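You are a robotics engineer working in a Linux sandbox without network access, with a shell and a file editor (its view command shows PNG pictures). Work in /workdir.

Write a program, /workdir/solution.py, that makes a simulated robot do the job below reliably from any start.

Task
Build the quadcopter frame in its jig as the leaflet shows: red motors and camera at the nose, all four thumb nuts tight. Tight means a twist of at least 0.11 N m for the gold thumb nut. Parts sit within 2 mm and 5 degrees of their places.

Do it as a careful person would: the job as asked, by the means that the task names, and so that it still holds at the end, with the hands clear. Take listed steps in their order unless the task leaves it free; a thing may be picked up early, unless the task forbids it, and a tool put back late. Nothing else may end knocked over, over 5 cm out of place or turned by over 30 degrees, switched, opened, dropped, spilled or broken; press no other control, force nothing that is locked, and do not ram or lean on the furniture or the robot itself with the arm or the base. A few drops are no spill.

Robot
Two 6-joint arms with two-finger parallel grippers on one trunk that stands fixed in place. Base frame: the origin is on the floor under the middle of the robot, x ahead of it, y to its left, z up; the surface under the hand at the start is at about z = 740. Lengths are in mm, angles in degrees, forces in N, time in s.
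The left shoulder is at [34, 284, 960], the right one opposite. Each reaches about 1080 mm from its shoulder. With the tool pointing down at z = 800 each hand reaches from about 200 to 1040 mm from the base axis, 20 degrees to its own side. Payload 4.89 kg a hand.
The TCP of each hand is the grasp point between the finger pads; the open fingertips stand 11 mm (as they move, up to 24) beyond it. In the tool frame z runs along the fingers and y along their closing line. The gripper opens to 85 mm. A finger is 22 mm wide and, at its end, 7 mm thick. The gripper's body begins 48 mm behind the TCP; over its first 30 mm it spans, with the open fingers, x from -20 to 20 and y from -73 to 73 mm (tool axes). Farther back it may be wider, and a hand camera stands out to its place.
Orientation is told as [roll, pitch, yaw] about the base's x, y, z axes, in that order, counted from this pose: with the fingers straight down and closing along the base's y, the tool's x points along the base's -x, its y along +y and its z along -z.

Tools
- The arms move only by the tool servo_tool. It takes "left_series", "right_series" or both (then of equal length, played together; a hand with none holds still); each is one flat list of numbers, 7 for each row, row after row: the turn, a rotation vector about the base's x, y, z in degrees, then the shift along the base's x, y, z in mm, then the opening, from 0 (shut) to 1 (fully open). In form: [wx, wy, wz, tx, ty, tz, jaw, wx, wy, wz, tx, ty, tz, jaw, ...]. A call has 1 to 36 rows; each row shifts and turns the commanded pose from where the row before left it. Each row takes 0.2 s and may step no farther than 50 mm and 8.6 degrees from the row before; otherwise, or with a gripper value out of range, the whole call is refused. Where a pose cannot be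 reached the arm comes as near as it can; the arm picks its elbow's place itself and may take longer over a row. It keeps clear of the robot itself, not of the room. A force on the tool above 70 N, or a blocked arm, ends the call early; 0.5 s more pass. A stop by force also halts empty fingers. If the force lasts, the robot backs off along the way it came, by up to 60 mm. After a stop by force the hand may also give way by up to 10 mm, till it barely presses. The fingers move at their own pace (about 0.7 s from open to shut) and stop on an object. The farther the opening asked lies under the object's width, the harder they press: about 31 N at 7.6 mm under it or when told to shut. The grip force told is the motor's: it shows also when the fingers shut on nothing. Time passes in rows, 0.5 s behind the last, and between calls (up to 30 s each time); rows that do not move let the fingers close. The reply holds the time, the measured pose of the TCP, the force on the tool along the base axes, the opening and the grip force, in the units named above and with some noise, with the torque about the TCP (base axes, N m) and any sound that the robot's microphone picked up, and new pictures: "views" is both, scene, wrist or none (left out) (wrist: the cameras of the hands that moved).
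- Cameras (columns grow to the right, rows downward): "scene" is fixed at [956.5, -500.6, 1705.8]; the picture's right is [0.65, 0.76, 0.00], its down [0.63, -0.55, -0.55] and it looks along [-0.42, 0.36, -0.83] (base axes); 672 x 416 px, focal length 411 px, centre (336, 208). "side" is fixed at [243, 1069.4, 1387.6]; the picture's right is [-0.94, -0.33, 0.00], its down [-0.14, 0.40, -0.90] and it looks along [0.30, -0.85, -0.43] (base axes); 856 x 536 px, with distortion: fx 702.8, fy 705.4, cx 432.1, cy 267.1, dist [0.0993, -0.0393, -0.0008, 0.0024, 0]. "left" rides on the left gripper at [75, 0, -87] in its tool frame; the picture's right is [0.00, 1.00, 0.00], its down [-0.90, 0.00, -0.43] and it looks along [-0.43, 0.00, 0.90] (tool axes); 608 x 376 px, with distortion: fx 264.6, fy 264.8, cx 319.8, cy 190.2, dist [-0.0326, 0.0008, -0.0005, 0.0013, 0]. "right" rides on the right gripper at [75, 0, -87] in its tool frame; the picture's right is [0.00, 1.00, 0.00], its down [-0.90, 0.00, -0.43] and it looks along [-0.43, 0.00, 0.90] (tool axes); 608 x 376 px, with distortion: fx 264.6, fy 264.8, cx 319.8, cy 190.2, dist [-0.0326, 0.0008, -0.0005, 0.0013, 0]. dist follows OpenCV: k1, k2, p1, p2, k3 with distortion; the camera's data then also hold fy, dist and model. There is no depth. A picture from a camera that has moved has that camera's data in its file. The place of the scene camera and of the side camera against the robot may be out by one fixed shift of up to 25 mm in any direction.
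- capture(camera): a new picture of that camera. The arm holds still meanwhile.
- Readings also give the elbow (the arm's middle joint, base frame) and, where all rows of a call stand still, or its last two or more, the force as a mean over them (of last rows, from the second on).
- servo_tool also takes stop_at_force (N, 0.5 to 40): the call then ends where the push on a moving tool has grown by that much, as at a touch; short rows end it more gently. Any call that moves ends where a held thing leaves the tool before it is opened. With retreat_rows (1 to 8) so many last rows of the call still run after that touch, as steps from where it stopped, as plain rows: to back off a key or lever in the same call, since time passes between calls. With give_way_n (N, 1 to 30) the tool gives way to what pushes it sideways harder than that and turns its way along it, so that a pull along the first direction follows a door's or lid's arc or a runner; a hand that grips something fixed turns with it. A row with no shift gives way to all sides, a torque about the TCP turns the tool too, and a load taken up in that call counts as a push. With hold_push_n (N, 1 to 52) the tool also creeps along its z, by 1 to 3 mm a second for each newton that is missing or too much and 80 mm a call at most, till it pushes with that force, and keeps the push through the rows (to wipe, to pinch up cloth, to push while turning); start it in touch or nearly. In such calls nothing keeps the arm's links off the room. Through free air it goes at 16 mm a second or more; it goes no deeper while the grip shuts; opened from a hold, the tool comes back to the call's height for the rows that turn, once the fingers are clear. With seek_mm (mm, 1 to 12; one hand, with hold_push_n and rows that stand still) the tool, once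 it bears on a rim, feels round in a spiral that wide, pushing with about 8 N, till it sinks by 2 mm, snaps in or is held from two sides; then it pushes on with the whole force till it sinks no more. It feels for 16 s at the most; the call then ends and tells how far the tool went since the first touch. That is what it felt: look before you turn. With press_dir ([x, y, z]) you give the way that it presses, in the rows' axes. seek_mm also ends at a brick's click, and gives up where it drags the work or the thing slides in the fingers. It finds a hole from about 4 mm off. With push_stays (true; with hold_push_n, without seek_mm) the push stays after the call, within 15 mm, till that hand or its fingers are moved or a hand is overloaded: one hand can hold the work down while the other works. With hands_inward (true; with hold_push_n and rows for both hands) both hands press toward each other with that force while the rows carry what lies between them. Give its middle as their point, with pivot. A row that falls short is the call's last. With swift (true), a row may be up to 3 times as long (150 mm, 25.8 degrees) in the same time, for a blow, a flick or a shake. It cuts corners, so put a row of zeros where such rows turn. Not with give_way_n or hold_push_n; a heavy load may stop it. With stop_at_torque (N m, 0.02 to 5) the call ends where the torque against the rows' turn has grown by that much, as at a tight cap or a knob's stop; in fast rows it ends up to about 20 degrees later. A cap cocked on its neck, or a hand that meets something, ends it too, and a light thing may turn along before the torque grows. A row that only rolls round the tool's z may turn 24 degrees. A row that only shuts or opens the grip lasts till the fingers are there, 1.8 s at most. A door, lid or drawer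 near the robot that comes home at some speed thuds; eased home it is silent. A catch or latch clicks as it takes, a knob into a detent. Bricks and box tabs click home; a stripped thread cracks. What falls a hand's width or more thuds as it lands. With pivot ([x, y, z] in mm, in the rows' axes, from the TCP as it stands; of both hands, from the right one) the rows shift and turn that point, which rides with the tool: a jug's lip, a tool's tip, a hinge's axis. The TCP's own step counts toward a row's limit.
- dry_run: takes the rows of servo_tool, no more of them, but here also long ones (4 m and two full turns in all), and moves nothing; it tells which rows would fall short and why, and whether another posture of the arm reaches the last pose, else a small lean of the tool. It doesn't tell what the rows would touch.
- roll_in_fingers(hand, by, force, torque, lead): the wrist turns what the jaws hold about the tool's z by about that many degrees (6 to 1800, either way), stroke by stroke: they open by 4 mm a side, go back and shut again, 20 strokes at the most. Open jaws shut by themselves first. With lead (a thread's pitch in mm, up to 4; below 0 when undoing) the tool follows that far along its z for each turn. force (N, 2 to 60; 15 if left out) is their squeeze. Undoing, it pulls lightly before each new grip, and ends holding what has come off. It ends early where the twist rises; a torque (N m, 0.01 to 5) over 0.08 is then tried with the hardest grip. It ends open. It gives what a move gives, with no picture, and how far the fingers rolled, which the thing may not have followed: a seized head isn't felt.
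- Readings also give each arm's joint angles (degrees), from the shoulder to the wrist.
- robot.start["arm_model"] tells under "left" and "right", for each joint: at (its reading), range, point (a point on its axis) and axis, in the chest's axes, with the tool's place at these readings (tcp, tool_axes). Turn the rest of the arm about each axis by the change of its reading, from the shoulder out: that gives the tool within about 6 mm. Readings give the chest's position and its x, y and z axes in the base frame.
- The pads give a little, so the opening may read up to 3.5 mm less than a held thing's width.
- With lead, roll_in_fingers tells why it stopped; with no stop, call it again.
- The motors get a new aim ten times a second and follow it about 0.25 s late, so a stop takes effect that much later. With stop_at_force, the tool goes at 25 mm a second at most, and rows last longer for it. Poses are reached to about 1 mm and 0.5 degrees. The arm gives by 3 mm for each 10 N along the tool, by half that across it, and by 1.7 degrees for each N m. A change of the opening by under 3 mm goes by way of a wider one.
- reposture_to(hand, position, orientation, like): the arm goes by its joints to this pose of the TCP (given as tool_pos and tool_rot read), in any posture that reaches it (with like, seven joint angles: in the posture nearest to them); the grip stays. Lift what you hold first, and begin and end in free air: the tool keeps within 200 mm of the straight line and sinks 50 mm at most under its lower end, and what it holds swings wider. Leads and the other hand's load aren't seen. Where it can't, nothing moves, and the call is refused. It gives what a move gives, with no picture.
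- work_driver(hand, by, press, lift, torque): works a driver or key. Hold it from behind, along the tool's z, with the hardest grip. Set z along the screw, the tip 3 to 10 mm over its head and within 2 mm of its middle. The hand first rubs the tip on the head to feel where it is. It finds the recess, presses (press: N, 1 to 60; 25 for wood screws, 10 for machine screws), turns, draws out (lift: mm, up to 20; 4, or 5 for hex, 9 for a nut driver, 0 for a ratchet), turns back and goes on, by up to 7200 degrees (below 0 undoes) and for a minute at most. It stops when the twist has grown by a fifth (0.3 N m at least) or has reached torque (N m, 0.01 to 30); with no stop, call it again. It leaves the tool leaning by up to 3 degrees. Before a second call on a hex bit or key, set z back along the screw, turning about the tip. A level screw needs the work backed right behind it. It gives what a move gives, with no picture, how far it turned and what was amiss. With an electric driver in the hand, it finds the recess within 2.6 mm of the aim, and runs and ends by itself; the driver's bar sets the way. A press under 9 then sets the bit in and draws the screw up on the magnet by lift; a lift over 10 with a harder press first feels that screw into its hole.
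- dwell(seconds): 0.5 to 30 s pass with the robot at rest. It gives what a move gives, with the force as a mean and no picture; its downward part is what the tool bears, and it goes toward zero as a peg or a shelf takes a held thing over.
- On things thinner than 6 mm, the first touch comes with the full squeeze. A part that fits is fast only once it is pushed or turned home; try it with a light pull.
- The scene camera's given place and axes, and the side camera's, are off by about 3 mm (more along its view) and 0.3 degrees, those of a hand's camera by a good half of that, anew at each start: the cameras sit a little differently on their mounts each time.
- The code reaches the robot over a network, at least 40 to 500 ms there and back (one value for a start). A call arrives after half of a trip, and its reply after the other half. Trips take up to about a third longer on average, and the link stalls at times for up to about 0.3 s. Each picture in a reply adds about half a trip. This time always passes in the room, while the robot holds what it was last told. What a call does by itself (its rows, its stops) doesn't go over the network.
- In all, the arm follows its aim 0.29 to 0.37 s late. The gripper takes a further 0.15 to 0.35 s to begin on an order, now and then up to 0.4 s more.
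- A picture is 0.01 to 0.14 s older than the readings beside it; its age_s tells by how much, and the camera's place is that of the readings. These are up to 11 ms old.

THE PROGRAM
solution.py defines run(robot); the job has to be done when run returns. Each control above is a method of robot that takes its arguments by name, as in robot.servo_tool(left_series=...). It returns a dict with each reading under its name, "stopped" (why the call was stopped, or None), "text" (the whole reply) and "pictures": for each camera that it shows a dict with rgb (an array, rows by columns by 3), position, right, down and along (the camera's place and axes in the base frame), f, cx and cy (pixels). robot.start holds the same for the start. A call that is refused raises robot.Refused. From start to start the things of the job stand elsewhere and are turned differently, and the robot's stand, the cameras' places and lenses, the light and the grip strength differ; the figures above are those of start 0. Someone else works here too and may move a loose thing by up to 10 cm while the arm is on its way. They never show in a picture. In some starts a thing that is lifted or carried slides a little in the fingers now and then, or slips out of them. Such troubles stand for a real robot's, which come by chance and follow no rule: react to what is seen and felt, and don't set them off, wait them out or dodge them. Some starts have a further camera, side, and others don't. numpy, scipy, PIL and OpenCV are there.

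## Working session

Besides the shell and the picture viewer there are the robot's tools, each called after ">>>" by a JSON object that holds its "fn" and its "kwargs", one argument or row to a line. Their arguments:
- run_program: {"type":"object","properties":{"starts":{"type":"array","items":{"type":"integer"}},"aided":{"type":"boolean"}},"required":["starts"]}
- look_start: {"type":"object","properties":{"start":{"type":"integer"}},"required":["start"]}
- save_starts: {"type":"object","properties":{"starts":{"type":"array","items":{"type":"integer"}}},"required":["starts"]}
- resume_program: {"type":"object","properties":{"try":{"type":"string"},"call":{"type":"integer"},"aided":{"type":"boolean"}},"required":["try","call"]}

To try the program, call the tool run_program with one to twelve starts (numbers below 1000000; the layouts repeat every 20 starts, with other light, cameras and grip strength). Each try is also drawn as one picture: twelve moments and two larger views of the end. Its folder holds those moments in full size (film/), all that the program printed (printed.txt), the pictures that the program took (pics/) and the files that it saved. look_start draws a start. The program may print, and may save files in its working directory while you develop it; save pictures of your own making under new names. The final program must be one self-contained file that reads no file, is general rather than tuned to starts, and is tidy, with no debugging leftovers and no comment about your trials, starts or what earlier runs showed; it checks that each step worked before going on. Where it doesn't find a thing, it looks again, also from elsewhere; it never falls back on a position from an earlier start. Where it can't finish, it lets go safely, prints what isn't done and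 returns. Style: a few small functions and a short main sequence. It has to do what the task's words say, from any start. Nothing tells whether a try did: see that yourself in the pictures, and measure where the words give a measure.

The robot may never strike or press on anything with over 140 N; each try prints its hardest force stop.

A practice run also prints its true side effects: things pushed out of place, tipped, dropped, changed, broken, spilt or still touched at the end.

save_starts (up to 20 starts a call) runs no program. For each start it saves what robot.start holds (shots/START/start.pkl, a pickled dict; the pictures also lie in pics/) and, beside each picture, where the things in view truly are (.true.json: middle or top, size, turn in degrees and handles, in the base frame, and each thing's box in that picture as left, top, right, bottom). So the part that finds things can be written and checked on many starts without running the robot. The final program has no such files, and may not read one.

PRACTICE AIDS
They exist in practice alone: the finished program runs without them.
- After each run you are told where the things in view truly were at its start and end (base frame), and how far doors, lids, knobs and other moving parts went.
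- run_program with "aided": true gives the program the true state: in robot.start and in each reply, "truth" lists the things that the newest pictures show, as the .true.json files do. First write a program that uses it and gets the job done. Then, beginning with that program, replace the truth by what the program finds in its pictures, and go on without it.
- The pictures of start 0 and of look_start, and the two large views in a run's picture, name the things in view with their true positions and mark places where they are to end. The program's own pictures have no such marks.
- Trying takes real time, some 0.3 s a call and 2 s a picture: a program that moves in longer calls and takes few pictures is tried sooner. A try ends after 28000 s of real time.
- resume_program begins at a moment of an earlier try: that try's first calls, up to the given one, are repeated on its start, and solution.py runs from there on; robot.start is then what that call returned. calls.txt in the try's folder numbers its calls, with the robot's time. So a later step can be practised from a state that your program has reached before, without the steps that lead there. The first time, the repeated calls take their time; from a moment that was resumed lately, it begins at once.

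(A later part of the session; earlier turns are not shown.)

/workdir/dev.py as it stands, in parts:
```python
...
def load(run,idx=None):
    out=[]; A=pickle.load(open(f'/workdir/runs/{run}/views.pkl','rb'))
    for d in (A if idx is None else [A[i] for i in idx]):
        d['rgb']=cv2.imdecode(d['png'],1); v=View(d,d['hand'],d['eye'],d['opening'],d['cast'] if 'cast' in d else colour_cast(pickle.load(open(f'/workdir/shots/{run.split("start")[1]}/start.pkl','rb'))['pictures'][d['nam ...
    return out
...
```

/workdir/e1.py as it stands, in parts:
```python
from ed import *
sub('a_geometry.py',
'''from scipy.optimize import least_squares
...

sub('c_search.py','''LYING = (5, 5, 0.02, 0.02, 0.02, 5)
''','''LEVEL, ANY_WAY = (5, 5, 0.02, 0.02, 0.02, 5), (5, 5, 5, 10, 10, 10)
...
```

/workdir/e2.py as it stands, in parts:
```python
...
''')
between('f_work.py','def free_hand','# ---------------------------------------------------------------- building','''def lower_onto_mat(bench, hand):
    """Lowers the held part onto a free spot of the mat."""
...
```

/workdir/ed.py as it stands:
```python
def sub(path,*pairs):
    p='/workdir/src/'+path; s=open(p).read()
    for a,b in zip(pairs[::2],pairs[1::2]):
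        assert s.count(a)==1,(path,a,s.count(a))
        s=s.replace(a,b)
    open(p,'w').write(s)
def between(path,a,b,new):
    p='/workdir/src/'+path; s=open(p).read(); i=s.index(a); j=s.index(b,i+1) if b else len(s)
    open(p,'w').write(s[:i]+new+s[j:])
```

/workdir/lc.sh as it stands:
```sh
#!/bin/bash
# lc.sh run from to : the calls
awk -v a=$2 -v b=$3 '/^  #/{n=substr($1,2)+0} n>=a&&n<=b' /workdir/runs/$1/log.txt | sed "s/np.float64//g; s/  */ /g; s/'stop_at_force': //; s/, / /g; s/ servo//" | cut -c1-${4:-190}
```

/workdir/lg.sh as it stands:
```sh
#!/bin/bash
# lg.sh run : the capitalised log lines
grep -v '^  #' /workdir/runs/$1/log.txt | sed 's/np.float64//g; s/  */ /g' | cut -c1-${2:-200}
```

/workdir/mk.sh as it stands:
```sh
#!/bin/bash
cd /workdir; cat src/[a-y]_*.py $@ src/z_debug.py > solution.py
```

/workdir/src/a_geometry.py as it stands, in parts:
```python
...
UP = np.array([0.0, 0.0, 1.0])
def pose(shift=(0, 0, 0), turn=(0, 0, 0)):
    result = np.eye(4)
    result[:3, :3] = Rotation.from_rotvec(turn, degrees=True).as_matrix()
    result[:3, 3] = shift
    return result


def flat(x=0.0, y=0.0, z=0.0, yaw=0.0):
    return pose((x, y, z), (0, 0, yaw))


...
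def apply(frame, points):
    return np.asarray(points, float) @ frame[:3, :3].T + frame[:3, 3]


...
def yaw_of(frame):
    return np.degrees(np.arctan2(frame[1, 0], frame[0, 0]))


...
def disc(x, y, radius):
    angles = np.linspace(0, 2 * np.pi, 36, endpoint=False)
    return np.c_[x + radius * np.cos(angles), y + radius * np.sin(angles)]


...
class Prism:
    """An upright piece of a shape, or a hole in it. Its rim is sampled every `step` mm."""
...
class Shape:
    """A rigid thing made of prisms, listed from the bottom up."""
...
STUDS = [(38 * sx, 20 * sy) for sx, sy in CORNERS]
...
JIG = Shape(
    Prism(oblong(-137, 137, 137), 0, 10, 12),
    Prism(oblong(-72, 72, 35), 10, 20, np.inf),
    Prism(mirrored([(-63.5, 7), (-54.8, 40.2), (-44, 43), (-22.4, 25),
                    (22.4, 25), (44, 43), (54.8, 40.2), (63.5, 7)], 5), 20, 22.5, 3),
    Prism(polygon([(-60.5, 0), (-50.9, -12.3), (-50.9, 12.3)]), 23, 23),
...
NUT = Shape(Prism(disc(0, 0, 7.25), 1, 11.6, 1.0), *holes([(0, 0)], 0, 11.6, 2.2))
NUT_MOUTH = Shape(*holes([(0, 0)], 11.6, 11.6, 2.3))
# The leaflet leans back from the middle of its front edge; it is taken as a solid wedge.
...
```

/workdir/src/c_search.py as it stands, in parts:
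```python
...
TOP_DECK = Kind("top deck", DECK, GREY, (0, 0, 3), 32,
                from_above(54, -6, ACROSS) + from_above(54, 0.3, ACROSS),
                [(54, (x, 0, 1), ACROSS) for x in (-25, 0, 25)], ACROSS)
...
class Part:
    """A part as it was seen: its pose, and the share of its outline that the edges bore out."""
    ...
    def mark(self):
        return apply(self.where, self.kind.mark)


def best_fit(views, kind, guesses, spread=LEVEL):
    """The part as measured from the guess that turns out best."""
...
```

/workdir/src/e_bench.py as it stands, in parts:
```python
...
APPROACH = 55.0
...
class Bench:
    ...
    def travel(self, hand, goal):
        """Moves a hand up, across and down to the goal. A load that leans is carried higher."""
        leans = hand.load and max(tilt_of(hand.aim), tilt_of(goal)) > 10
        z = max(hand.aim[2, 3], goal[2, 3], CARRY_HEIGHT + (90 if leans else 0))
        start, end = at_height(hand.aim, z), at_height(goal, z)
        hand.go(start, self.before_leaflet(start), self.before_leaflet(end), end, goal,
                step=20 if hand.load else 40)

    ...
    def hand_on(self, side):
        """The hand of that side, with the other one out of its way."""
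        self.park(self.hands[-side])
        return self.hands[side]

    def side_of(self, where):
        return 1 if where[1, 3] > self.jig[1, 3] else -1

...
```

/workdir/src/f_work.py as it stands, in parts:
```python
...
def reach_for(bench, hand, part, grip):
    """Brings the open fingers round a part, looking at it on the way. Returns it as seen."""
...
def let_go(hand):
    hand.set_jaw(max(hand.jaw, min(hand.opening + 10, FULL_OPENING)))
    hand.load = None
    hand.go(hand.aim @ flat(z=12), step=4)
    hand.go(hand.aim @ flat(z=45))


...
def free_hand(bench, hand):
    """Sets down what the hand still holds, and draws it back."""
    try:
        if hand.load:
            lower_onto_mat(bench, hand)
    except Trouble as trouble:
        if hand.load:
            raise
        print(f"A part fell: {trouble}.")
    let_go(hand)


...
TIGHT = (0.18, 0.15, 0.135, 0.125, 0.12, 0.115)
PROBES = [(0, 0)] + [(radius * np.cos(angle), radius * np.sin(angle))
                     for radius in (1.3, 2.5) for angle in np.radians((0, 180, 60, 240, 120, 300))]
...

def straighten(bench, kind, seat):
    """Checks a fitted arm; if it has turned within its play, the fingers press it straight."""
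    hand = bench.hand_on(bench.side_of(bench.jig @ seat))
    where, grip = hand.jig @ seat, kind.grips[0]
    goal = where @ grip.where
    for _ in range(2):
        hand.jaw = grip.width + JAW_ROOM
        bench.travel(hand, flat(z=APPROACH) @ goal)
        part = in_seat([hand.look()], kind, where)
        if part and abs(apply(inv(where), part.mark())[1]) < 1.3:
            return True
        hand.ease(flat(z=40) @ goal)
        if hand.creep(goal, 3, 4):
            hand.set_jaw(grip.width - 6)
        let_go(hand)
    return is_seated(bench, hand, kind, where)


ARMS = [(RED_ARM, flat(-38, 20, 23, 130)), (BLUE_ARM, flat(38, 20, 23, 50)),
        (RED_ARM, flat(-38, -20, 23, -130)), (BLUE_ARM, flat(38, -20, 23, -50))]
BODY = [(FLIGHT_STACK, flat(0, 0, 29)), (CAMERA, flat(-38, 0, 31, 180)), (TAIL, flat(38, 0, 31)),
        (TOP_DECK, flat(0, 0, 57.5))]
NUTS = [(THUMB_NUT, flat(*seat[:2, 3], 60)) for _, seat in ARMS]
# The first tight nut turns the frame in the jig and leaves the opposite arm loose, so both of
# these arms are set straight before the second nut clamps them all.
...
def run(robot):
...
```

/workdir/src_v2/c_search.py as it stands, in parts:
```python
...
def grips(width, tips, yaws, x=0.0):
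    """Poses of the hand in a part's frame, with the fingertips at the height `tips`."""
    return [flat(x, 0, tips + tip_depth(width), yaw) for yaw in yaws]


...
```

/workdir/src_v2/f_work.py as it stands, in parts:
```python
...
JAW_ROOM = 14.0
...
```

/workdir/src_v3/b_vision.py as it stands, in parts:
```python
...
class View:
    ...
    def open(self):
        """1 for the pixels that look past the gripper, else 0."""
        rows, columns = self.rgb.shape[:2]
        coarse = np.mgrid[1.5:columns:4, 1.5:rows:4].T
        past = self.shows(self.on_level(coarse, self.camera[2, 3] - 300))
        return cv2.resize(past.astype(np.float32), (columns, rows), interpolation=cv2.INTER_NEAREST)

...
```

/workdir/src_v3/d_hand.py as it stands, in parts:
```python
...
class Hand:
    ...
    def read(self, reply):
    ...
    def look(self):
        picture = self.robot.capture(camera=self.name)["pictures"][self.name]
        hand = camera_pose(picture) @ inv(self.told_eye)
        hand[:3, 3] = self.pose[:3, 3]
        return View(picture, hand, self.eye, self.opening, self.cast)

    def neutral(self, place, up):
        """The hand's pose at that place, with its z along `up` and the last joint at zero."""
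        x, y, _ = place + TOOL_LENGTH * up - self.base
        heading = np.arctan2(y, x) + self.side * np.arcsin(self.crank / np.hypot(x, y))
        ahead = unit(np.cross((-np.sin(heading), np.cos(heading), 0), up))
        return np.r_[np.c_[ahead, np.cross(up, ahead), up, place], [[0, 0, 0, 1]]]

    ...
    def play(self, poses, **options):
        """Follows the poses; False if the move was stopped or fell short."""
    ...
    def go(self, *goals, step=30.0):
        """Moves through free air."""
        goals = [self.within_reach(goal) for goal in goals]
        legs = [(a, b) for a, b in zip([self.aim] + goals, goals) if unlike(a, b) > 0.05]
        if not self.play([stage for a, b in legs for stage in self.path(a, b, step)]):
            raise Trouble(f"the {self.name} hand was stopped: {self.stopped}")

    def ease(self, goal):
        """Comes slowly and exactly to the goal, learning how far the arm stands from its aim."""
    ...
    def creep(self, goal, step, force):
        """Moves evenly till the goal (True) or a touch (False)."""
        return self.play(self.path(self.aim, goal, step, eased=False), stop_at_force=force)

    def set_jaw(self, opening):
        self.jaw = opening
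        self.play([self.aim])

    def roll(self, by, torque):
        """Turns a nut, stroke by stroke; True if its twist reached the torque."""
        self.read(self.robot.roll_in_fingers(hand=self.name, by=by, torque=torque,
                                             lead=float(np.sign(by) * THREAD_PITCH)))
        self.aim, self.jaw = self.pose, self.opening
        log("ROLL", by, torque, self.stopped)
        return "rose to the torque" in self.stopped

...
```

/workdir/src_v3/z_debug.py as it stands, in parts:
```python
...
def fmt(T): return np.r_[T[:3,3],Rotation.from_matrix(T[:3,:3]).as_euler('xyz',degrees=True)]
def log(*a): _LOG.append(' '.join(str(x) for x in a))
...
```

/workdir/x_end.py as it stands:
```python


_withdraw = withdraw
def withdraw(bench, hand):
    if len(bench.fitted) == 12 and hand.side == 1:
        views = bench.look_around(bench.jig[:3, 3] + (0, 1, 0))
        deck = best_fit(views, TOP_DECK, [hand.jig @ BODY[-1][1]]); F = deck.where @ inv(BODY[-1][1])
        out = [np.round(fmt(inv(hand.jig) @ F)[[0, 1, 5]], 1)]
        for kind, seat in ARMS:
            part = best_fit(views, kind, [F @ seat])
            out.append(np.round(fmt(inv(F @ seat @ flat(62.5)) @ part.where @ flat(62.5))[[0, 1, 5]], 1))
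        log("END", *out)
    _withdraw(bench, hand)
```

View /workdir/my/o.png

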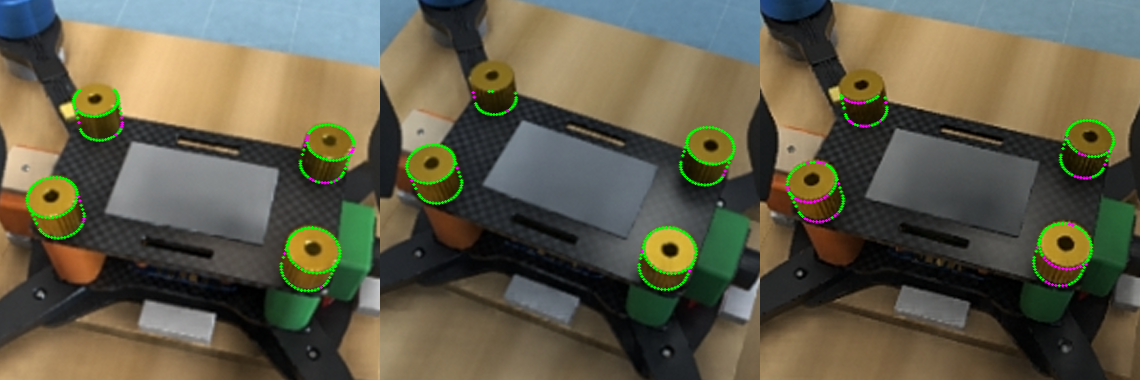

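```bash
cd /workdir; for s in 41 42; do ./lg.sh 023_start$s 120 | grep -B12 -m1 'did not slide'; done; ./lg.sh 023_start40 120 | grep -B6 -m1 'touched some'; f(){ n=$(grep " view $2\$" runs/$1/log.txt | awk '{print substr($1,2)}'); ./lc.sh $1 $((n+$3)) $((n+$4)) 200; echo; }; f 023_start40 58 1 8; python3 - <<'E'
import pickle
for s,i,n in ((41,24,'red'),(42,29,'blue'),(40,58,'stack')):
    A=pickle.load(open(f'/workdir/runs/023_start{s}/views.pkl','rb'))
    for j in (i-1,i): print(s,j,A[j]['hand'][:3,3],[(t['centre'],t['tilt']) for t in A[j]['truth'] or [] if n in t['name']])
E
```

```text
SEEN [-0.74 0.23 -0. 0. -0. 0.06] 0.93
SEEN [ 0.11 0.14 -0. 0. 0. 0.02] 0.88
HELD [ 0.34 0.21 -0. 0. 0. -0.01] 0.92
HELD [ 0.1 -0.06 -0. -0. 0. 0. ] 0.88
ENTER [0 0] [ 0.09 -0.61 -4.1 ] [ 0.7 -0.6 -0.4]
HOME [0 0] [-0.11 -1.21 4.3 ] [-0.9 0. 0.4]
HOME [1.3 0. ] [ 0.89 -0.31 3.9 ] [-0.3 0.3 -0.1]
HOME [-1.3 0. ] [-0.91 -0.31 3.7 ] [ 0.2 -1.1 -0.9]
HOME [0.65 1.13] [0.89 0.39 3.5 ] [0. 0.6 0.1]
HOME [-0.65 -1.13] [-0.21 -0.01 3.8 ] [-0.7 0.6 0.6]
HOME [-0.65 1.13] [-0.81 0.69 4.1 ] [ 4. -0.8 -0.5]
HOME [ 0.65 -1.13] [ 0.29 -1.01 3.8 ] [ 0.1 -0.3 0.3]
TROUBLE the red motor arm did not slide down to its seat
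SEEN [ 0.67 0.15 0. -0. -0. -0.11] 0.84
SEEN [ 0.38 -0.09 -0. 0. 0. 0.16] 0.84
HELD [ 0.01 0.26 -0. 0. 0. -0.01] 0.88
HELD [ 0.45 -0.09 0. 0. 0. -0. ] 0.83
ENTER [0 0] [-0.46 0.52 -4.3 ] [-0.5 -0.1 -0.7]
HOME [0 0] [0.54 0.32 4.4 ] [ 0.4 -0.5 0.8]
HOME [1.3 0. ] [ 1.14 -0.08 4.8 ] [-0.6 -0.1 0.2]
HOME [-1.3 0. ] [-0.86 0.62 4.5 ] [ 2. -0.4 -0.3]
HOME [0.65 1.13] [0.14 1.12 4.1 ] [ 0.7 -1.1 -0.2]
HOME [-0.65 -1.13] [ 0.04 -0.78 4.3 ] [-0.3 -0.4 1.9]
HOME [-0.65 1.13] [-0.56 1.22 4.4 ] [-1. 0.2 1.6]
HOME [ 0.65 -1.13] [-0.06 -0.58 4.2 ] [-0.1 -0.8 0.8]
TROUBLE the blue motor arm did not slide down to its seat
PLACED blue motor arm 1 [ 0.78 0.53 0. 0. -0. -0.18] 0.86
GRIP flight stack left [611.64 337.47 739.91 0. -0. 152.1 ] [ 0. 0. 27.37 0. 0. 180. ] 40 lean 0 room 59.8
SEEN [-0.01 -0.75 0. 0. -0. -0.08] 0.86
SEEN [ 0.29 0.3 0. 0. -0. -0.15] 0.81
HELD [ 0.41 0.07 0. -0. 0. 0.01] 0.78
HELD [-1.47 -1.38 0. 0. 0. -0.01] 0.59
TROUBLE the left hand touched something
 #221 488.9 l n4 d[ 0.49 0.46 -3.34] j0 {6} -> [578.2 -59.4 842.6] [0.3 0.3 -0.1] F [0.0 -0.2 -0.5] M [0.05 0.0 0.02] w 38.5 22.8 
 #222 490.8 l n4 d[ 0.53 0.42 -3.32] j0 {6} -> [578.5 -58.1 839.9] [0.1 0.4 -0.1] F [0.9 -1.0 2.3] M [-0.09 0.08 0.02] w 38.5 22.6 
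 #223 492.7 l n4 d[ 0.67 -0.01 -3.59] j0 {6} -> [579.2 -58.2 839.6] [0.0 0.5 -0.1] F [-0.1 -0.3 1.1] M [-0.05 0.04 0.01] w 38.5 22.4 stopped in row 4 (left hand): the force on the tool changed by as m
TROUBLE the left hand touched something
SET DOWN [517.72 160.1 768.04 0. 0.29 0. ] part tilt 0
 #224 500.4 l n21 d[-60.97 218.73 -21.45] j0 -> [518.2 160.6 816.6] [0.1 0.2 -0.3] F [0.0 -0.8 0.5] M [-0.02 -0.01 0.01] w 38.5 22.8 
 #225 503.7 l n11 d[ 0. 0. -42.] j0 {3} -> [518.2 159.3 775.7] [0.0 0.2 -0.3] F [0.2 -0.6 -0.1] M [0.01 -0.03 0.02] w 38.5 23.1 
 #226 505.5 l n12 d[ 0. 0. -11.] j0 {3} -> [517.8 159.9 773.5] [0.0 0.3 -0.3] F [0.0 0.1 0.0] M [0.01 0.02 -0.02] w 38.5 22.4 stopped in row 5 (left hand): the force on the tool changed by as much as 
 #227 507.1 l n1 d[0. 0. 0.] j48 -> [518.4 160.5 773.5] [0.0 0.3 -0.3] F [-0.5 -0.8 -0.2] M [-0.02 0.02 0.01] w 49.3 0.1 
 #228 509.1 l n5 d[ 0.06 0. 12. ] j48 -> [517.9 160.1 786.6] [0.0 0.2 -0.3] F [0.1 0.5 0.4] M [0.01 -0.02 -0.04] w 49.3 0.1 

41 23 [671.7 121.4 781. ] []
41 24 [602.4   5.5 842.8] []
42 28 [553.8 302.3 780.6] []
42 29 [704.2 103.9 843.5] []
40 57 [612.8 338.8 780.6] []
40 58 [578.5 -59.3 845.6] []
```

```bash
cd /workdir; f(){ n=$(grep " view $2\$" runs/$1/log.txt | awk '{print substr($1,2)}'); ./lc.sh $1 $((n+$3)) $((n+$4)) 150; echo; }; f 023_start41 24 3 13;  f 023_start41 24 40 70 | grep -A4 'SET DOWN'; f 023_start42 29 3 8;  f 023_start42 29 38 70 | grep -A4 'SET DOWN'; for s in 41 42; do ./lg.sh 023_start$s 100 | grep -A12 -m1 'did not slide' | tail -5; done; cat runs/023*/log.txt | grep -E '^(HOME|ENTER)' | cut -c1-11 | sort | uniq -c
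```

```text
 #68 141.9 l n4 d[-0.11 -0.52 -3.37] j0 {6} -> [602.6 4.3 833.1] [0.0 -0.2 130.1] F [0.1 -0.3 -1.1] M [-0.02 0.0 0.01] w 12.8 25.9 
 #69 145.0 l n11 d[ 0.01 0.23 -6.36] j0 {3.5} -> [602.7 4.2 827.3] [0.0 -0.2 130.1] F [0.7 -0.6 -0.4] M [-0.01 -0.05 -0.03] w 12.8 25.7 
ENTER [0 0] [ 0.09 -0.61 -4.1 ] [ 0.7 -0.6 -0.4]
 #70 149.1 l n16 d[ 0. 0. -30.5] j0 {3.5} -> [602.5 3.5 797.0] [0.0 -0.2 130.1] F [0.3 -0.3 -1.2] M [-0.01 0.01 -0.03] w 12.8 26.2 
 #71 151.5 l n13 d[ 0. 0. -10.] j0 {3.5} -> [602.5 3.6 792.7] [-0.1 -0.4 130.1] F [-0.9 0.0 0.4] M [0.08 0.05 0.04] w 12.8 25.6 stopped in row 8 (left
HOME [0 0] [-0.11 -1.21 4.3 ] [-0.9 0. 0.4]
 #72 153.5 l n5 d[0. 0. 3.] j0 -> [601.4 4.8 795.4] [-0.1 -0.2 130.1] F [-0.7 -0.8 -1.0] M [-0.04 0.01 0.0] w 12.8 26.4 
 #73 155.2 l n4 d[ 0.33 0. -0.33] j0 {6} -> [601.6 4.8 795.9] [0.0 -0.2 130.1] F [0.5 -1.9 -1.1] M [-0.01 -0.05 0.02] w 12.8 25.9 
 #74 156.9 l n4 d[ 0.89 0.01 -0.56] j0 {6} -> [602.7 4.6 795.1] [0.0 -0.2 130.1] F [0.8 -0.6 0.0] M [-0.05 0.0 0.02] w 12.8 26.0 
 #75 158.6 l n4 d[ 0.89 0.1 -0.48] j0 {6} -> [603.3 4.4 794.6] [0.0 -0.2 130.0] F [-2.0 0.6 -0.6] M [0.01 0.01 -0.01] w 12.8 25.9 
 #76 160.5 l n11 d[ 0.13 0.19 -8.26] j0 {3.5} -> [603.5 4.5 792.3] [-0.1 -0.5 130.0] F [-0.3 0.3 -0.1] M [0.0 0.05 -0.03] w 12.8 25.8 stopped in row 6
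HOME [1.3 0. ] [ 0.89 -0.31 3.9 ] [-0.3 0.3 -0.1]
 #77 162.4 l n5 d[0. 0. 3.] j0 -> [603.3 3.9 795.5] [0.0 -0.7 130.0] F [-1.7 1.9 -0.8] M [0.02 0.04 -0.02] w 12.8 26.4 
 #78 164.1 l n4 d[-0.62 0.04 -0.33] j0 {6} -> [603.3 4.2 797.0] [-0.1 -0.4 130.0] F [-1.1 0.3 -1.0] M [0.02 0.0 -0.03] w 12.8 25.8 

SET DOWN [797.95 219.96 765.4 0. -0.2 -90. ] part tilt 0
 #106 227.5 l n36 d[195.34 215.14 -23. ] j0 -> [796.7 220.4 815.0] [-0.1 -0.4 -90.1] F [0.8 0.1 0.3] M [0.06 -0.06 0.01] w 12.8 25.5 
 #107 230.6 l n11 d[ 0. 0. -42.] j0 {3} -> [798.4 219.9 772.5] [-0.1 -0.4 -90.1] F [-0.3 0.1 -0.7] M [0.02 0.04 0.03] w 12.8 25.8 
 #108 232.4 l n12 d[ 0. 0. -11.] j0 {3} -> [797.7 220.6 769.6] [-0.1 -0.5 -90.1] F [0.4 0.4 0.4] M [-0.02 -0.01 -0.03] w 12.8 26.2 stopped in row 6 (l
 #109 234.4 l n1 d[0. 0. 0.] j23 -> [797.7 220.6 769.6] [-0.1 -0.5 -90.1] F [-0.2 0.1 -0.3] M [-0.04 -0.01 0.02] w 23.1 0.0 
 #94 172.4 l n4 d[-0.09 -0.02 -3.43] j0 {6} -> [703.2 104.3 833.4] [0.3 0.0 50.0] F [0.5 0.1 0.3] M [0.02 0.0 0.03] w 12.7 41.8 
 #95 175.3 l n11 d[ 0.07 -0.23 -6.5 ] j0 {3.5} -> [702.9 104.3 827.1] [0.3 0.0 49.9] F [-0.5 -0.1 -0.7] M [-0.03 0.01 -0.05] w 12.7 41.6 
ENTER [0 0] [-0.46 0.52 -4.3 ] [-0.5 -0.1 -0.7]
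 #96 179.3 l n16 d[ 0. 0. -30.5] j0 {3.5} -> [703.6 104.0 796.1] [0.4 0.0 50.0] F [0.6 0.1 -0.9] M [0.02 0.01 0.0] w 12.7 41.9 
 #97 181.5 l n13 d[ 0. 0. -10.] j0 {3.5} -> [703.9 104.1 792.8] [0.3 -0.2 50.0] F [0.4 -0.5 0.8] M [0.06 -0.06 0.0] w 12.7 41.9 stopped in row 8 (left
HOME [0 0] [0.54 0.32 4.4 ] [ 0.4 -0.5 0.8]
 #98 183.3 l n5 d[0. 0. 3.] j0 -> [703.5 103.9 795.6] [0.3 0.0 49.9] F [0.0 0.1 -0.4] M [0.0 0.06 0.02] w 12.7 42.1 
 #99 184.8 l n4 d[ 0.33 0. -0.33] j0 {6} -> [703.6 104.1 794.4] [0.4 0.0 50.0] F [0.6 0.3 -0.1] M [0.01 0.0 0.0] w 12.7 42.0 

SET DOWN [568.02 259.83 765.46 0. -0. 0. ] part tilt 0
 #130 243.7 l n20 d[-135.34 156.05 -22.94] j0 -> [567.7 259.7 815.7] [0.1 0.2 0.2] F [1.2 0.1 -0.6] M [0.04 0.02 -0.02] w 12.7 41.8 
 #131 246.6 l n11 d[ 0. 0. -42.] j0 {3} -> [568.1 260.1 774.1] [0.1 0.2 0.2] F [0.0 0.3 -0.2] M [0.02 0.03 0.0] w 12.7 41.7 
 #132 248.7 l n12 d[ 0. 0. -11.] j0 {3} -> [568.1 259.9 770.4] [0.1 -0.2 0.2] F [-0.2 -0.4 -0.5] M [0.02 -0.04 0.0] w 12.7 41.6 stopped in row 7 (left
 #133 250.4 l n1 d[0. 0. 0.] j23 -> [568.1 260.0 770.4] [-0.3 0.2 0.2] F [0.3 0.3 -0.7] M [0.0 0.01 0.03] w 22.6 0.0 
ENTER [0 0] [-0.67 0.68 -3.4 ] [-0.6 0. 0.3]
HOME [0 0] [-0.07 0.98 0.4 ] [0.3 0.2 0. ]
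PLACED red motor arm 1 [ 1.16 -0.31 -0. 0. -0. 0.22] 0.72
GRIP blue motor arm left [570.53 367.12 740.14 -0. -0. -79.18] [58. 0. 25.38 0. 0. 0. ] 13 lean 0 ro
SEEN [ 0.21 -0.17 0. 0. -0. -0.12] 0.91
ENTER [0 0] [ 0.22 -0.39 -4.3 ] [-0.1 0.5 -0.5]
HOME [0 0] [ 0.32 -0.49 0.3 ] [-0.1 0.5 -0.4]
PLACED blue motor arm 1 [-0.08 -0.63 0. -0. -0. -0.15] 0.86
GRIP red motor arm right [ 612.64 -225.24 740.01 0. 0. 171.51] [58. 0. 25.38 0. 0. 0. ] 13 lean 0 ro
SEEN [ 0.53 -0.61 0. -0. -0. 0.01] 0.89
    146 ENTER [0 0]
      2 HOME [ 0.65
      4 HOME [-0.65
      2 HOME [-1.3 
     98 HOME [0 0] 
      2 HOME [0.65 
      3 HOME [1.3 0
```

```bash
cd /workdir; cp -r src src_v4; cat > e.py <<'E'
from ed import *
sub('a_geometry.py','NUT_MOUTH = ','NUTS_ON_DECK = Shape(*[Prism(disc(x, y, 7.25), 3.5, 14.1, 1.0) for x, y in STUDS])\nNUT_MOUTH = ')
sub('c_search.py','KIT = {','FRAME = replace(TOP_DECK, name="frame", shape=NUTS_ON_DECK)\nKIT = {')
between('f_work.py','def straighten','ARMS = [','''def skew(hand, kind, where):
    """The angle by which the frame, or an arm's motor, stands aside; NaN if it isn't seen."""
    part = best_fit([hand.look()], kind, [where])
    x, y, _ = apply(inv(where), part.mark())
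    angle = yaw_of(inv(where) @ part.where) if kind is FRAME else np.degrees(np.arctan2(y, x))
    log("SKEW", kind.name[0], round(hand.jaw), round(angle, 2), fmt(inv(where) @ part.where)[[0, 1, 5]], round(part.support, 2))
    return angle if part.support > 0.45 else np.nan


def was_straight(bench, kind, seat, limit):
    """Whether a fitted part is straight. If not, the hand grips it and turns it back."""
    hand = bench.hand_on(bench.side_of(bench.jig @ seat))
    where, grip = hand.jig @ seat, kind.grips[0]
    hand.jaw = grip.width + JAW_ROOM
    bench.travel(hand, flat(z=APPROACH) @ where @ grip.where)
    if abs(skew(hand, kind, where)) < limit:
        return True
    hand.ease(flat(z=40) @ where @ grip.where)
    if hand.creep(where @ grip.where, 3, 4):
        hand.set_jaw(0)
        for _ in range(8):
            angle = skew(hand, kind, where)
            if not (abs(angle) > 0.2
                    and hand.creep(where @ flat(yaw=-angle) @ inv(where) @ hand.aim, 0.5, 8)):
                break
    let_go(hand)
    return False


def square_up(bench, kind, seat):
    """Straightens the frame in the jig and the arms on the frame, till all of them stay so."""
    places = [(kind, seat)] + ARMS[::-1]
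    return any(all([was_straight(bench, *place, limit) for place in places]) for limit in STRAIGHT)


''')
between('f_work.py','# The first tight nut','STEPS = ','''WHOLE = [(FRAME, BODY[-1][1])]
# Turning the nuts turns the frame within its play, and an arm that is still loose stays behind.
STAGES = [(fit, ARMS + BODY + NUTS[::-1]), (square_up, WHOLE), (tighten, NUTS[:1]),
          (square_up, WHOLE), (tighten, NUTS[:0:-1]), (square_up, WHOLE)]
''')
sub('f_work.py','PROBES = [','STRAIGHT = (0.4, 0.45, 0.5, 0.6, 0.7)\nPROBES = [',
'''        if hand.load:
            free_hand(bench, hand)
        bench.park''','''        if hand.load or hand.jaw == 0:
            free_hand(bench, hand)
        bench.park''')
E
python3 e.py
cat > mkres.py <<'E'
import sys,pickle,re,numpy as np,subprocess
r,first=sys.argv[1],int(sys.argv[2]); A=pickle.load(open(f'runs/{r}/views.pkl','rb')); txt=open(f'runs/{r}/log.txt').read()
J=[[float(x) for x in c.split()] for c in re.findall(r'CAL \[([^\]]*)',txt)]
S=pickle.load(open('shots/0/start.pkl','rb'))
import json
model=json.loads(json.dumps(S['arm_model'],default=lambda a:np.asarray(a).tolist()))
eye={n:[d for d in A if d['name']==n][-1]['eye'].tolist() for n in ('left','right')}
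open('x_res.py','w').write(f'''

_Bench = Bench
class Bench(_Bench):
    def __init__(s, robot):
        st = dict(robot.dwell(seconds=0.5)); st["arm_model"] = {model}; st.setdefault("chest position", [0, 0, 960])
        st["pictures"] = {{n: robot.capture(camera=n)["pictures"][n] for n in ("left", "right")}}
        robot.start = st; _Bench.__init__(s, robot)
    def survey(s):
        for side, j in zip((-1, 1), {J}):
            h = s.hands[side]; h.eye = np.array({eye}[h.name]); s.jig = h.jig = flat(*j[:3], j[5]); h.jaw = min(h.opening, 85)
        s.fixtures = [apply(s.jig, JIG.skin)]; s.fitted = [Part(k, s.jig @ w) for k, w in ARMS + BODY + NUTS]
STEPS = STEPS[{first}:]
''')
subprocess.run(['./mk.sh','x_res.py','x_end.py'])
E
sed -i 's/best_fit(views, TOP_DECK/best_fit(views, FRAME/' x_end.py
python3 mkres.py 023_start51 12; ./lc.sh 023_start51 366 370 120
```

```text
 #366 1266.3 l n1 d[0. 0. 0.] j4 -> [639.9 10.6 848.5] [0.9 -0.6 -29.7] F [1.1 -0.5 -0.3] M [0.01 0.0 0.0] w 4.0 0.0 
 #367 1270.7 l n21 d[ 0. 0. -16.13] j4 {4} -> [640.1 10.7 836.4] [0.9 -0.6 -29.7] F [-0.1 1.2 0.9] M [0.0 0.0 -0.02] w 4
NUT TOP 0.027186217193730045
 #368 1272.3 l n4 d[0. 0. 5.] j4 -> [639.9 10.8 841.1] [0.9 -0.6 -29.7] F [0.1 0.3 -0.3] M [0.06 0.04 -0.03] w 4.0 0.0 
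 #369 1278.6 l n28 d[-37.19 43.85 2.02] j24 -> [602.2 54.4 843.3] [0.1 -0.1 129.8] F [0.5 -0.2 -0.7] M [0.03 0.0 -0.03] 
 #370 view 83
PLACED red motor arm 1 [ 0.24 -1.08 -0. 0. -0. 0.89] 0.66
```

>>> {"fn": "resume_program", "kwargs": {
  "try": "023_start51",
  "call": 369
}}

```text
start 51: the program ran to its end; ended at 2504 s after 386 calls; force stops 0; side effects: none; picture: runs/024_start51/film.png
truly, at the start (base frame, mm): red motor arm middle [588.0, 180.0, 760.0], turned -148.0 degrees; red motor arm middle [652.0, -295.0, 760.0], turned -5.0 degrees; blue motor arm middle [640.0, -209.0, 760.0], turned 1.0 degrees; blue motor arm middle [606.0, 286.0, 760.0], turned 6.0 degrees; flight stack plate middle [585.0, 385.0, 751.0], turned -143.0 degrees; green camera mount middle [744.0, 360.0, 753.0], turned -128.0 degrees; orange tail mount middle [826.0, -206.0, 753.0], turned -117.0 degrees; top deck middle [715.0, -398.0, 756.0], turned -73.0 degrees; gold thumb nut middle [859.0, 440.0, 746.0], turned 89.0 degrees; gold thumb nut middle [817.0, 165.0, 746.0], turned 100.0 degrees; gold thumb nut middle [766.0, -312.0, 746.0], turned -68.0 degrees; gold thumb nut middle [639.0, -489.0, 746.0], turned 132.0 degrees; plate rest middle [715.0, -398.0, 747.0], turned -73.0 degrees; bottom plate middle [678.0, -10.0, 783.0], turned -90.0 degrees
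truly, at the end (base frame, mm): red motor arm middle [600.0, 57.0, 783.0], turned 130.0 degrees; red motor arm middle [600.0, -77.0, 783.0], turned -130.0 degrees; blue motor arm middle [756.0, -78.0, 783.0], turned -50.0 degrees; blue motor arm middle [756.0, 57.0, 783.0], turned 50.0 degrees; flight stack plate middle [678.0, -10.0, 780.0], turned -90.0 degrees; green camera mount middle [629.0, -10.0, 784.0], turned -91.0 degrees; orange tail mount middle [728.0, -11.0, 784.0], turned -91.0 degrees; top deck middle [678.0, -11.0, 799.0], turned -90.0 degrees; gold thumb nut middle [640.0, 10.0, 806.0], turned 27.0 degrees; gold thumb nut middle [716.0, 9.0, 806.0], turned 60.0 degrees; gold thumb nut middle [716.0, -31.0, 806.0], turned -102.0 degrees; gold thumb nut middle [640.0, -30.0, 806.0], turned 148.0 degrees
The frame is built and its four thumb nuts are tight.
```

```bash
cd /workdir; cat > sk.sh <<'E'
for r in $@; do echo "== $r"; sed 's/[][]/ /g' runs/$r/log.txt | awk '/^SKEW/{if($3>0){printf "%s%s %.1f", ($2=="f"?"\n":"; "), $2, $4} else printf ">%.1f", $4; if($NF<0.55) printf "(s%s)", $NF} /^ROLL 120.*rose/{printf " T%s", $3} /^END/{$1=$1; printf "\n%s", $0} END{print ""}'; done
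E
bash sk.sh $(ls runs | tail -1)
```

```text
== 024_start51

f -1.3>-1.0>-0.4>-0.2; b -0.5>-0.2(s0.51)>-0.3(s0.52)>0.5(s0.52)>-0.2(s0.52)>-0.1(s0.5); r 0.1; b -0.4; r 0.4>0.4(s0.49)>-0.4(s0.48)>-0.3(s0.48)>0.5(s0.48)>0.6(s0.46)>-0.9(s0.5)>0.4(s0.51)>-0.8(s0.5)
f -0.3; b -0.2; r -0.1; b -0.5>0.4>-0.9(s0.46)>0.7>-0.1(s0.5); r 0.2
f -0.1; b -0.4; r -0.1; b -0.2; r 0.2 T0.125
f -1.7>-0.9>-0.4>-0.1; b -0.1; r -0.5>0.1(s0.47); b 0.1; r 0.4
f -0.1; b -0.1; r 0.1; b 0.1; r 0.3 T0.12 T0.115 T0.115
f -0.7>-0.6>-0.2; b -0.1; r 0.1; b 0.7>0.8(s0.54)>0.4>-0.6>-0.1(s0.51); r -0.3
f -0.9>-0.9>0.0; b 0.6>0.7(s0.44); r 0.5>-0.2(s0.47)>0.2(s0.49); b 0.4; r 0.9>0.3(s0.5)>-0.0(s0.48)
f -0.8>-0.7>-0.3>0.1; b 0.6>-0.3>0.2(s0.53); r 0.1; b -0.1; r 0.3
f -0.5; b -0.3; r 0.1; b 0.1; r 0.2
END -0. 0.1 -0.5 -0.3 1.2 0.7 -0.7 1. 0.8 -0.5 0.7 0.5 -0.1 0.4 0.3
```

```bash
cd /workdir; cat > t24.py <<'E'
import glob,re,sys,numpy as np
rows=[]
for r in sorted(glob.glob(f'/workdir/runs/{sys.argv[1]}_*')):
    txt=open(r+'/log.txt').read(); L=txt.split('\n')
    g={h:[float(x) for x in re.findall(rf' {h} servo.* j0 .* w 1[45]\.\d ([\d.]+)',txt)] for h in 'lr'}
    o=[]
    for a,b in zip(L,L[1:]):
        if b.startswith('ROLL 120'):
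            if 'rose' in b: o.append(a.split()[2]+b.split()[2][1:]+'@'+re.findall(r'-> \[[^\]]* ([\d.]+)\]',a)[0][2:])
            elif 'about' in b: o.append('~'+re.findall(r'about 0([\d.]+)',b)[0])
    if o and g['l']: rows.append((np.median(g['l']+g['r']),r[14:],' '.join(o)))
for g,r,o in sorted(rows): print(f"{g:.1f}",r,o)
E
python3 t24.py '02[1-3]'
```

```text
22.7 022_start11 l.125@6.4 l.135@7.6 r.135@8.1 r.135@7.5
22.8 023_start40 ~.13 r.125@7.0 l.125@6.5 ~.14 ~.13 ~.10 ~.10 l.135@9.3 ~.12 r.12@6.7
23.0 023_start51 r.12@9.2 l.125@5.8 ~.11 ~.11 l.115@6.2 ~.13 ~.12 r.125@9.0
23.9 021_start3 l.135@8.7 l.135@8.7 r.15@8.2 r.135@8.2
24.8 022_start7 l.135@7.1 l.135@8.8 r.135@8.1 r.135@8.0
25.8 022_start19 l.15@7.7 l.15@7.0 r.15@8.6 r.15@8.5
25.8 023_start41 r.125@7.5 l.125@7.9 l.125@8.9 r.135@8.4
25.8 023_start46 r.125@6.0 l.12@8.5 l.135@6.0 r.125@7.5
25.9 021_start13 l.12@6.1 l.125@7.8 r.125@7.2 r.135@7.8
26.8 023_start49 r.125@7.2 l.125@7.4 l.125@6.5 ~.14 r.135@7.4
26.8 023_start50 r.125@7.0 l.125@7.3 l.125@7.4 r.12@6.6
26.9 022_start2 l.125@7.5 l.135@8.1 r.135@7.1 ~.14 r.125@8.9
27.8 023_start43 r.15@7.1 l.135@7.5 l.115@6.4 r.15@6.7
30.8 022_start14 l.135@8.6 l.135@8.1 r.15@7.6 r.15@8.2
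30.8 022_start18 l.15@7.2 l.15@7.8 r.135@7.0 r.15@8.1
30.8 023_start47 r.15@6.9 l.15@6.7 l.135@7.2 r.15@7.5
30.9 023_start44 r.15@8.5 l.15@7.5 ~.16 l.15@7.5 r.15@7.3
33.8 023_start48 r.15@8.6 l.18@7.0 l.135@8.7 r.135@6.8
38.8 022_start9 l.15@8.7 l.15@7.7 r.15@7.7 r.15@6.6
40.8 021_start5 l.15@7.9 l.15@7.4 r.15@7.5 r.15@8.0
40.8 023_start45 r.18@8.0 l.15@8.4 l.15@7.0 r.18@8.6
41.7 022_start12 l.15@8.0 l.15@8.0 r.15@7.2 r.15@7.2
41.9 023_start42 r.18@7.8 l.15@8.0 l.15@7.6 r.18@6.9
```

```bash
cd /workdir; cat > x_exp.py <<'E'


def run(robot):
    bench = Bench(robot); bench.survey()
    kind, seat = NUTS[0]; hand = bench.hands[1]
    place = (hand.jig @ seat)[:3, 3]
    def note(label):
        hand.look()
        t = min((t for t in robot.truth if 'nut' in t['name']), key=lambda t: norm(np.array(t['centre'][:2]) - place[:2]))
        log("EXP", label, t['yaw'], hand.stopped[:110], round(hand.pose[2, 3], 1))
    where = hand.neutral(place, UP) @ flat(yaw=90)
    part = reach_for(bench, hand, Part(kind, where), kind.grips[0]); note('start')
    hand.roll(660, 0.04); note('0.04')
    for tq in (0.07, 0.09, 0.11, 0.18, 0.18):
        hand.roll(120, tq); note(tq)
    for speed, dz in ((3, 0), (8, 0), (8, 0), (23, 0), (23, 0), (23, 0), (8, 4), (23, 4), (8, -2.5), (23, -2.5)):
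        part = best_fit([hand.look()], kind, [part.where])
        goal = flat(z=dz) @ part.where @ kind.grips[0].where
        hand.go(goal); hand.set_jaw(0)
        hand.play([goal @ flat(yaw=-speed * (i + 1)) for i in range(max(72 // speed, 6))], stop_at_torque=0.2)
        note(f"speed {speed} dz {dz}")
        hand.set_jaw(26)
    let_go(hand)
E
./mk.sh x_res.py x_exp.py
```

```text
(no output)
```

>>> {"fn": "resume_program", "kwargs": {
  "try": "023_start51",
  "call": 369,
  "aided": true
}}

```text
start 51: the program ran to its end; ended at 1515 s after 89 calls; force stops 0; side effects: none; picture: runs/025_start51/film.png
truly, at the start (base frame, mm): red motor arm middle [588.0, 180.0, 760.0], turned -148.0 degrees; red motor arm middle [652.0, -295.0, 760.0], turned -5.0 degrees; blue motor arm middle [640.0, -209.0, 760.0], turned 1.0 degrees; blue motor arm middle [606.0, 286.0, 760.0], turned 6.0 degrees; flight stack plate middle [585.0, 385.0, 751.0], turned -143.0 degrees; green camera mount middle [744.0, 360.0, 753.0], turned -128.0 degrees; orange tail mount middle [826.0, -206.0, 753.0], turned -117.0 degrees; top deck middle [715.0, -398.0, 756.0], turned -73.0 degrees; gold thumb nut middle [859.0, 440.0, 746.0], turned 89.0 degrees; gold thumb nut middle [817.0, 165.0, 746.0], turned 100.0 degrees; gold thumb nut middle [766.0, -312.0, 746.0], turned -68.0 degrees; gold thumb nut middle [639.0, -489.0, 746.0], turned 132.0 degrees; plate rest middle [715.0, -398.0, 747.0], turned -73.0 degrees; bottom plate middle [678.0, -10.0, 783.0], turned -90.0 degrees
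truly, at the end (base frame, mm): red motor arm middle [600.0, 58.0, 783.0], turned 131.0 degrees; red motor arm middle [599.0, -76.0, 783.0], turned -130.0 degrees; blue motor arm middle [755.0, -79.0, 783.0], turned -50.0 degrees; blue motor arm middle [757.0, 56.0, 783.0], turned 50.0 degrees; flight stack plate middle [678.0, -10.0, 780.0], turned -92.0 degrees; green camera mount middle [629.0, -9.0, 784.0], turned -92.0 degrees; orange tail mount middle [728.0, -12.0, 784.0], turned -92.0 degrees; top deck middle [678.0, -10.0, 799.0], turned -92.0 degrees; gold thumb nut middle [641.0, 11.0, 806.0], turned -24.0 degrees; gold thumb nut middle [717.0, 9.0, 806.0], turned -92.0 degrees; gold thumb nut middle [715.0, -31.0, 806.0], turned 92.0 degrees; gold thumb nut middle [639.0, -29.0, 806.0], turned -1.0 degrees; bottom plate middle [678.0, -10.0, 783.0], turned -92.0 degrees; leaflet middle [1029.0, 33.0, 873.0], turned -86.0 degrees; plate rest middle [715.0, -398.0, 747.0], turned -73.0 degrees
```

```bash
cd /workdir; grep EXP runs/025*/log.txt
```

```text
EXP start -135.0  827.8
EXP 0.04 67.0 the twist at the wrist rose to the torque asked for 827.5
EXP 0.07 58.0 the twist at the wrist rose to the torque asked for 827.5
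EXP 0.09 49.0 the twist at the wrist rose to the torque asked for 827.5
EXP 0.11 31.0  827.3
EXP 0.18 28.0  826.8
EXP 0.18 26.0  826.5
EXP speed 3 dz 0 25.0  828.5
EXP speed 8 dz 0 24.0  828.4
EXP speed 8 dz 0 23.0  828.7
EXP speed 23 dz 0 22.0  828.4
EXP speed 23 dz 0 22.0  828.3
EXP speed 23 dz 0 21.0  828.4
EXP speed 8 dz 4 21.0  832.4
EXP speed 23 dz 4 20.0  832.5
EXP speed 8 dz -2.5 -10.0  825.6
EXP speed 23 dz -2.5 -24.0  825.7
```

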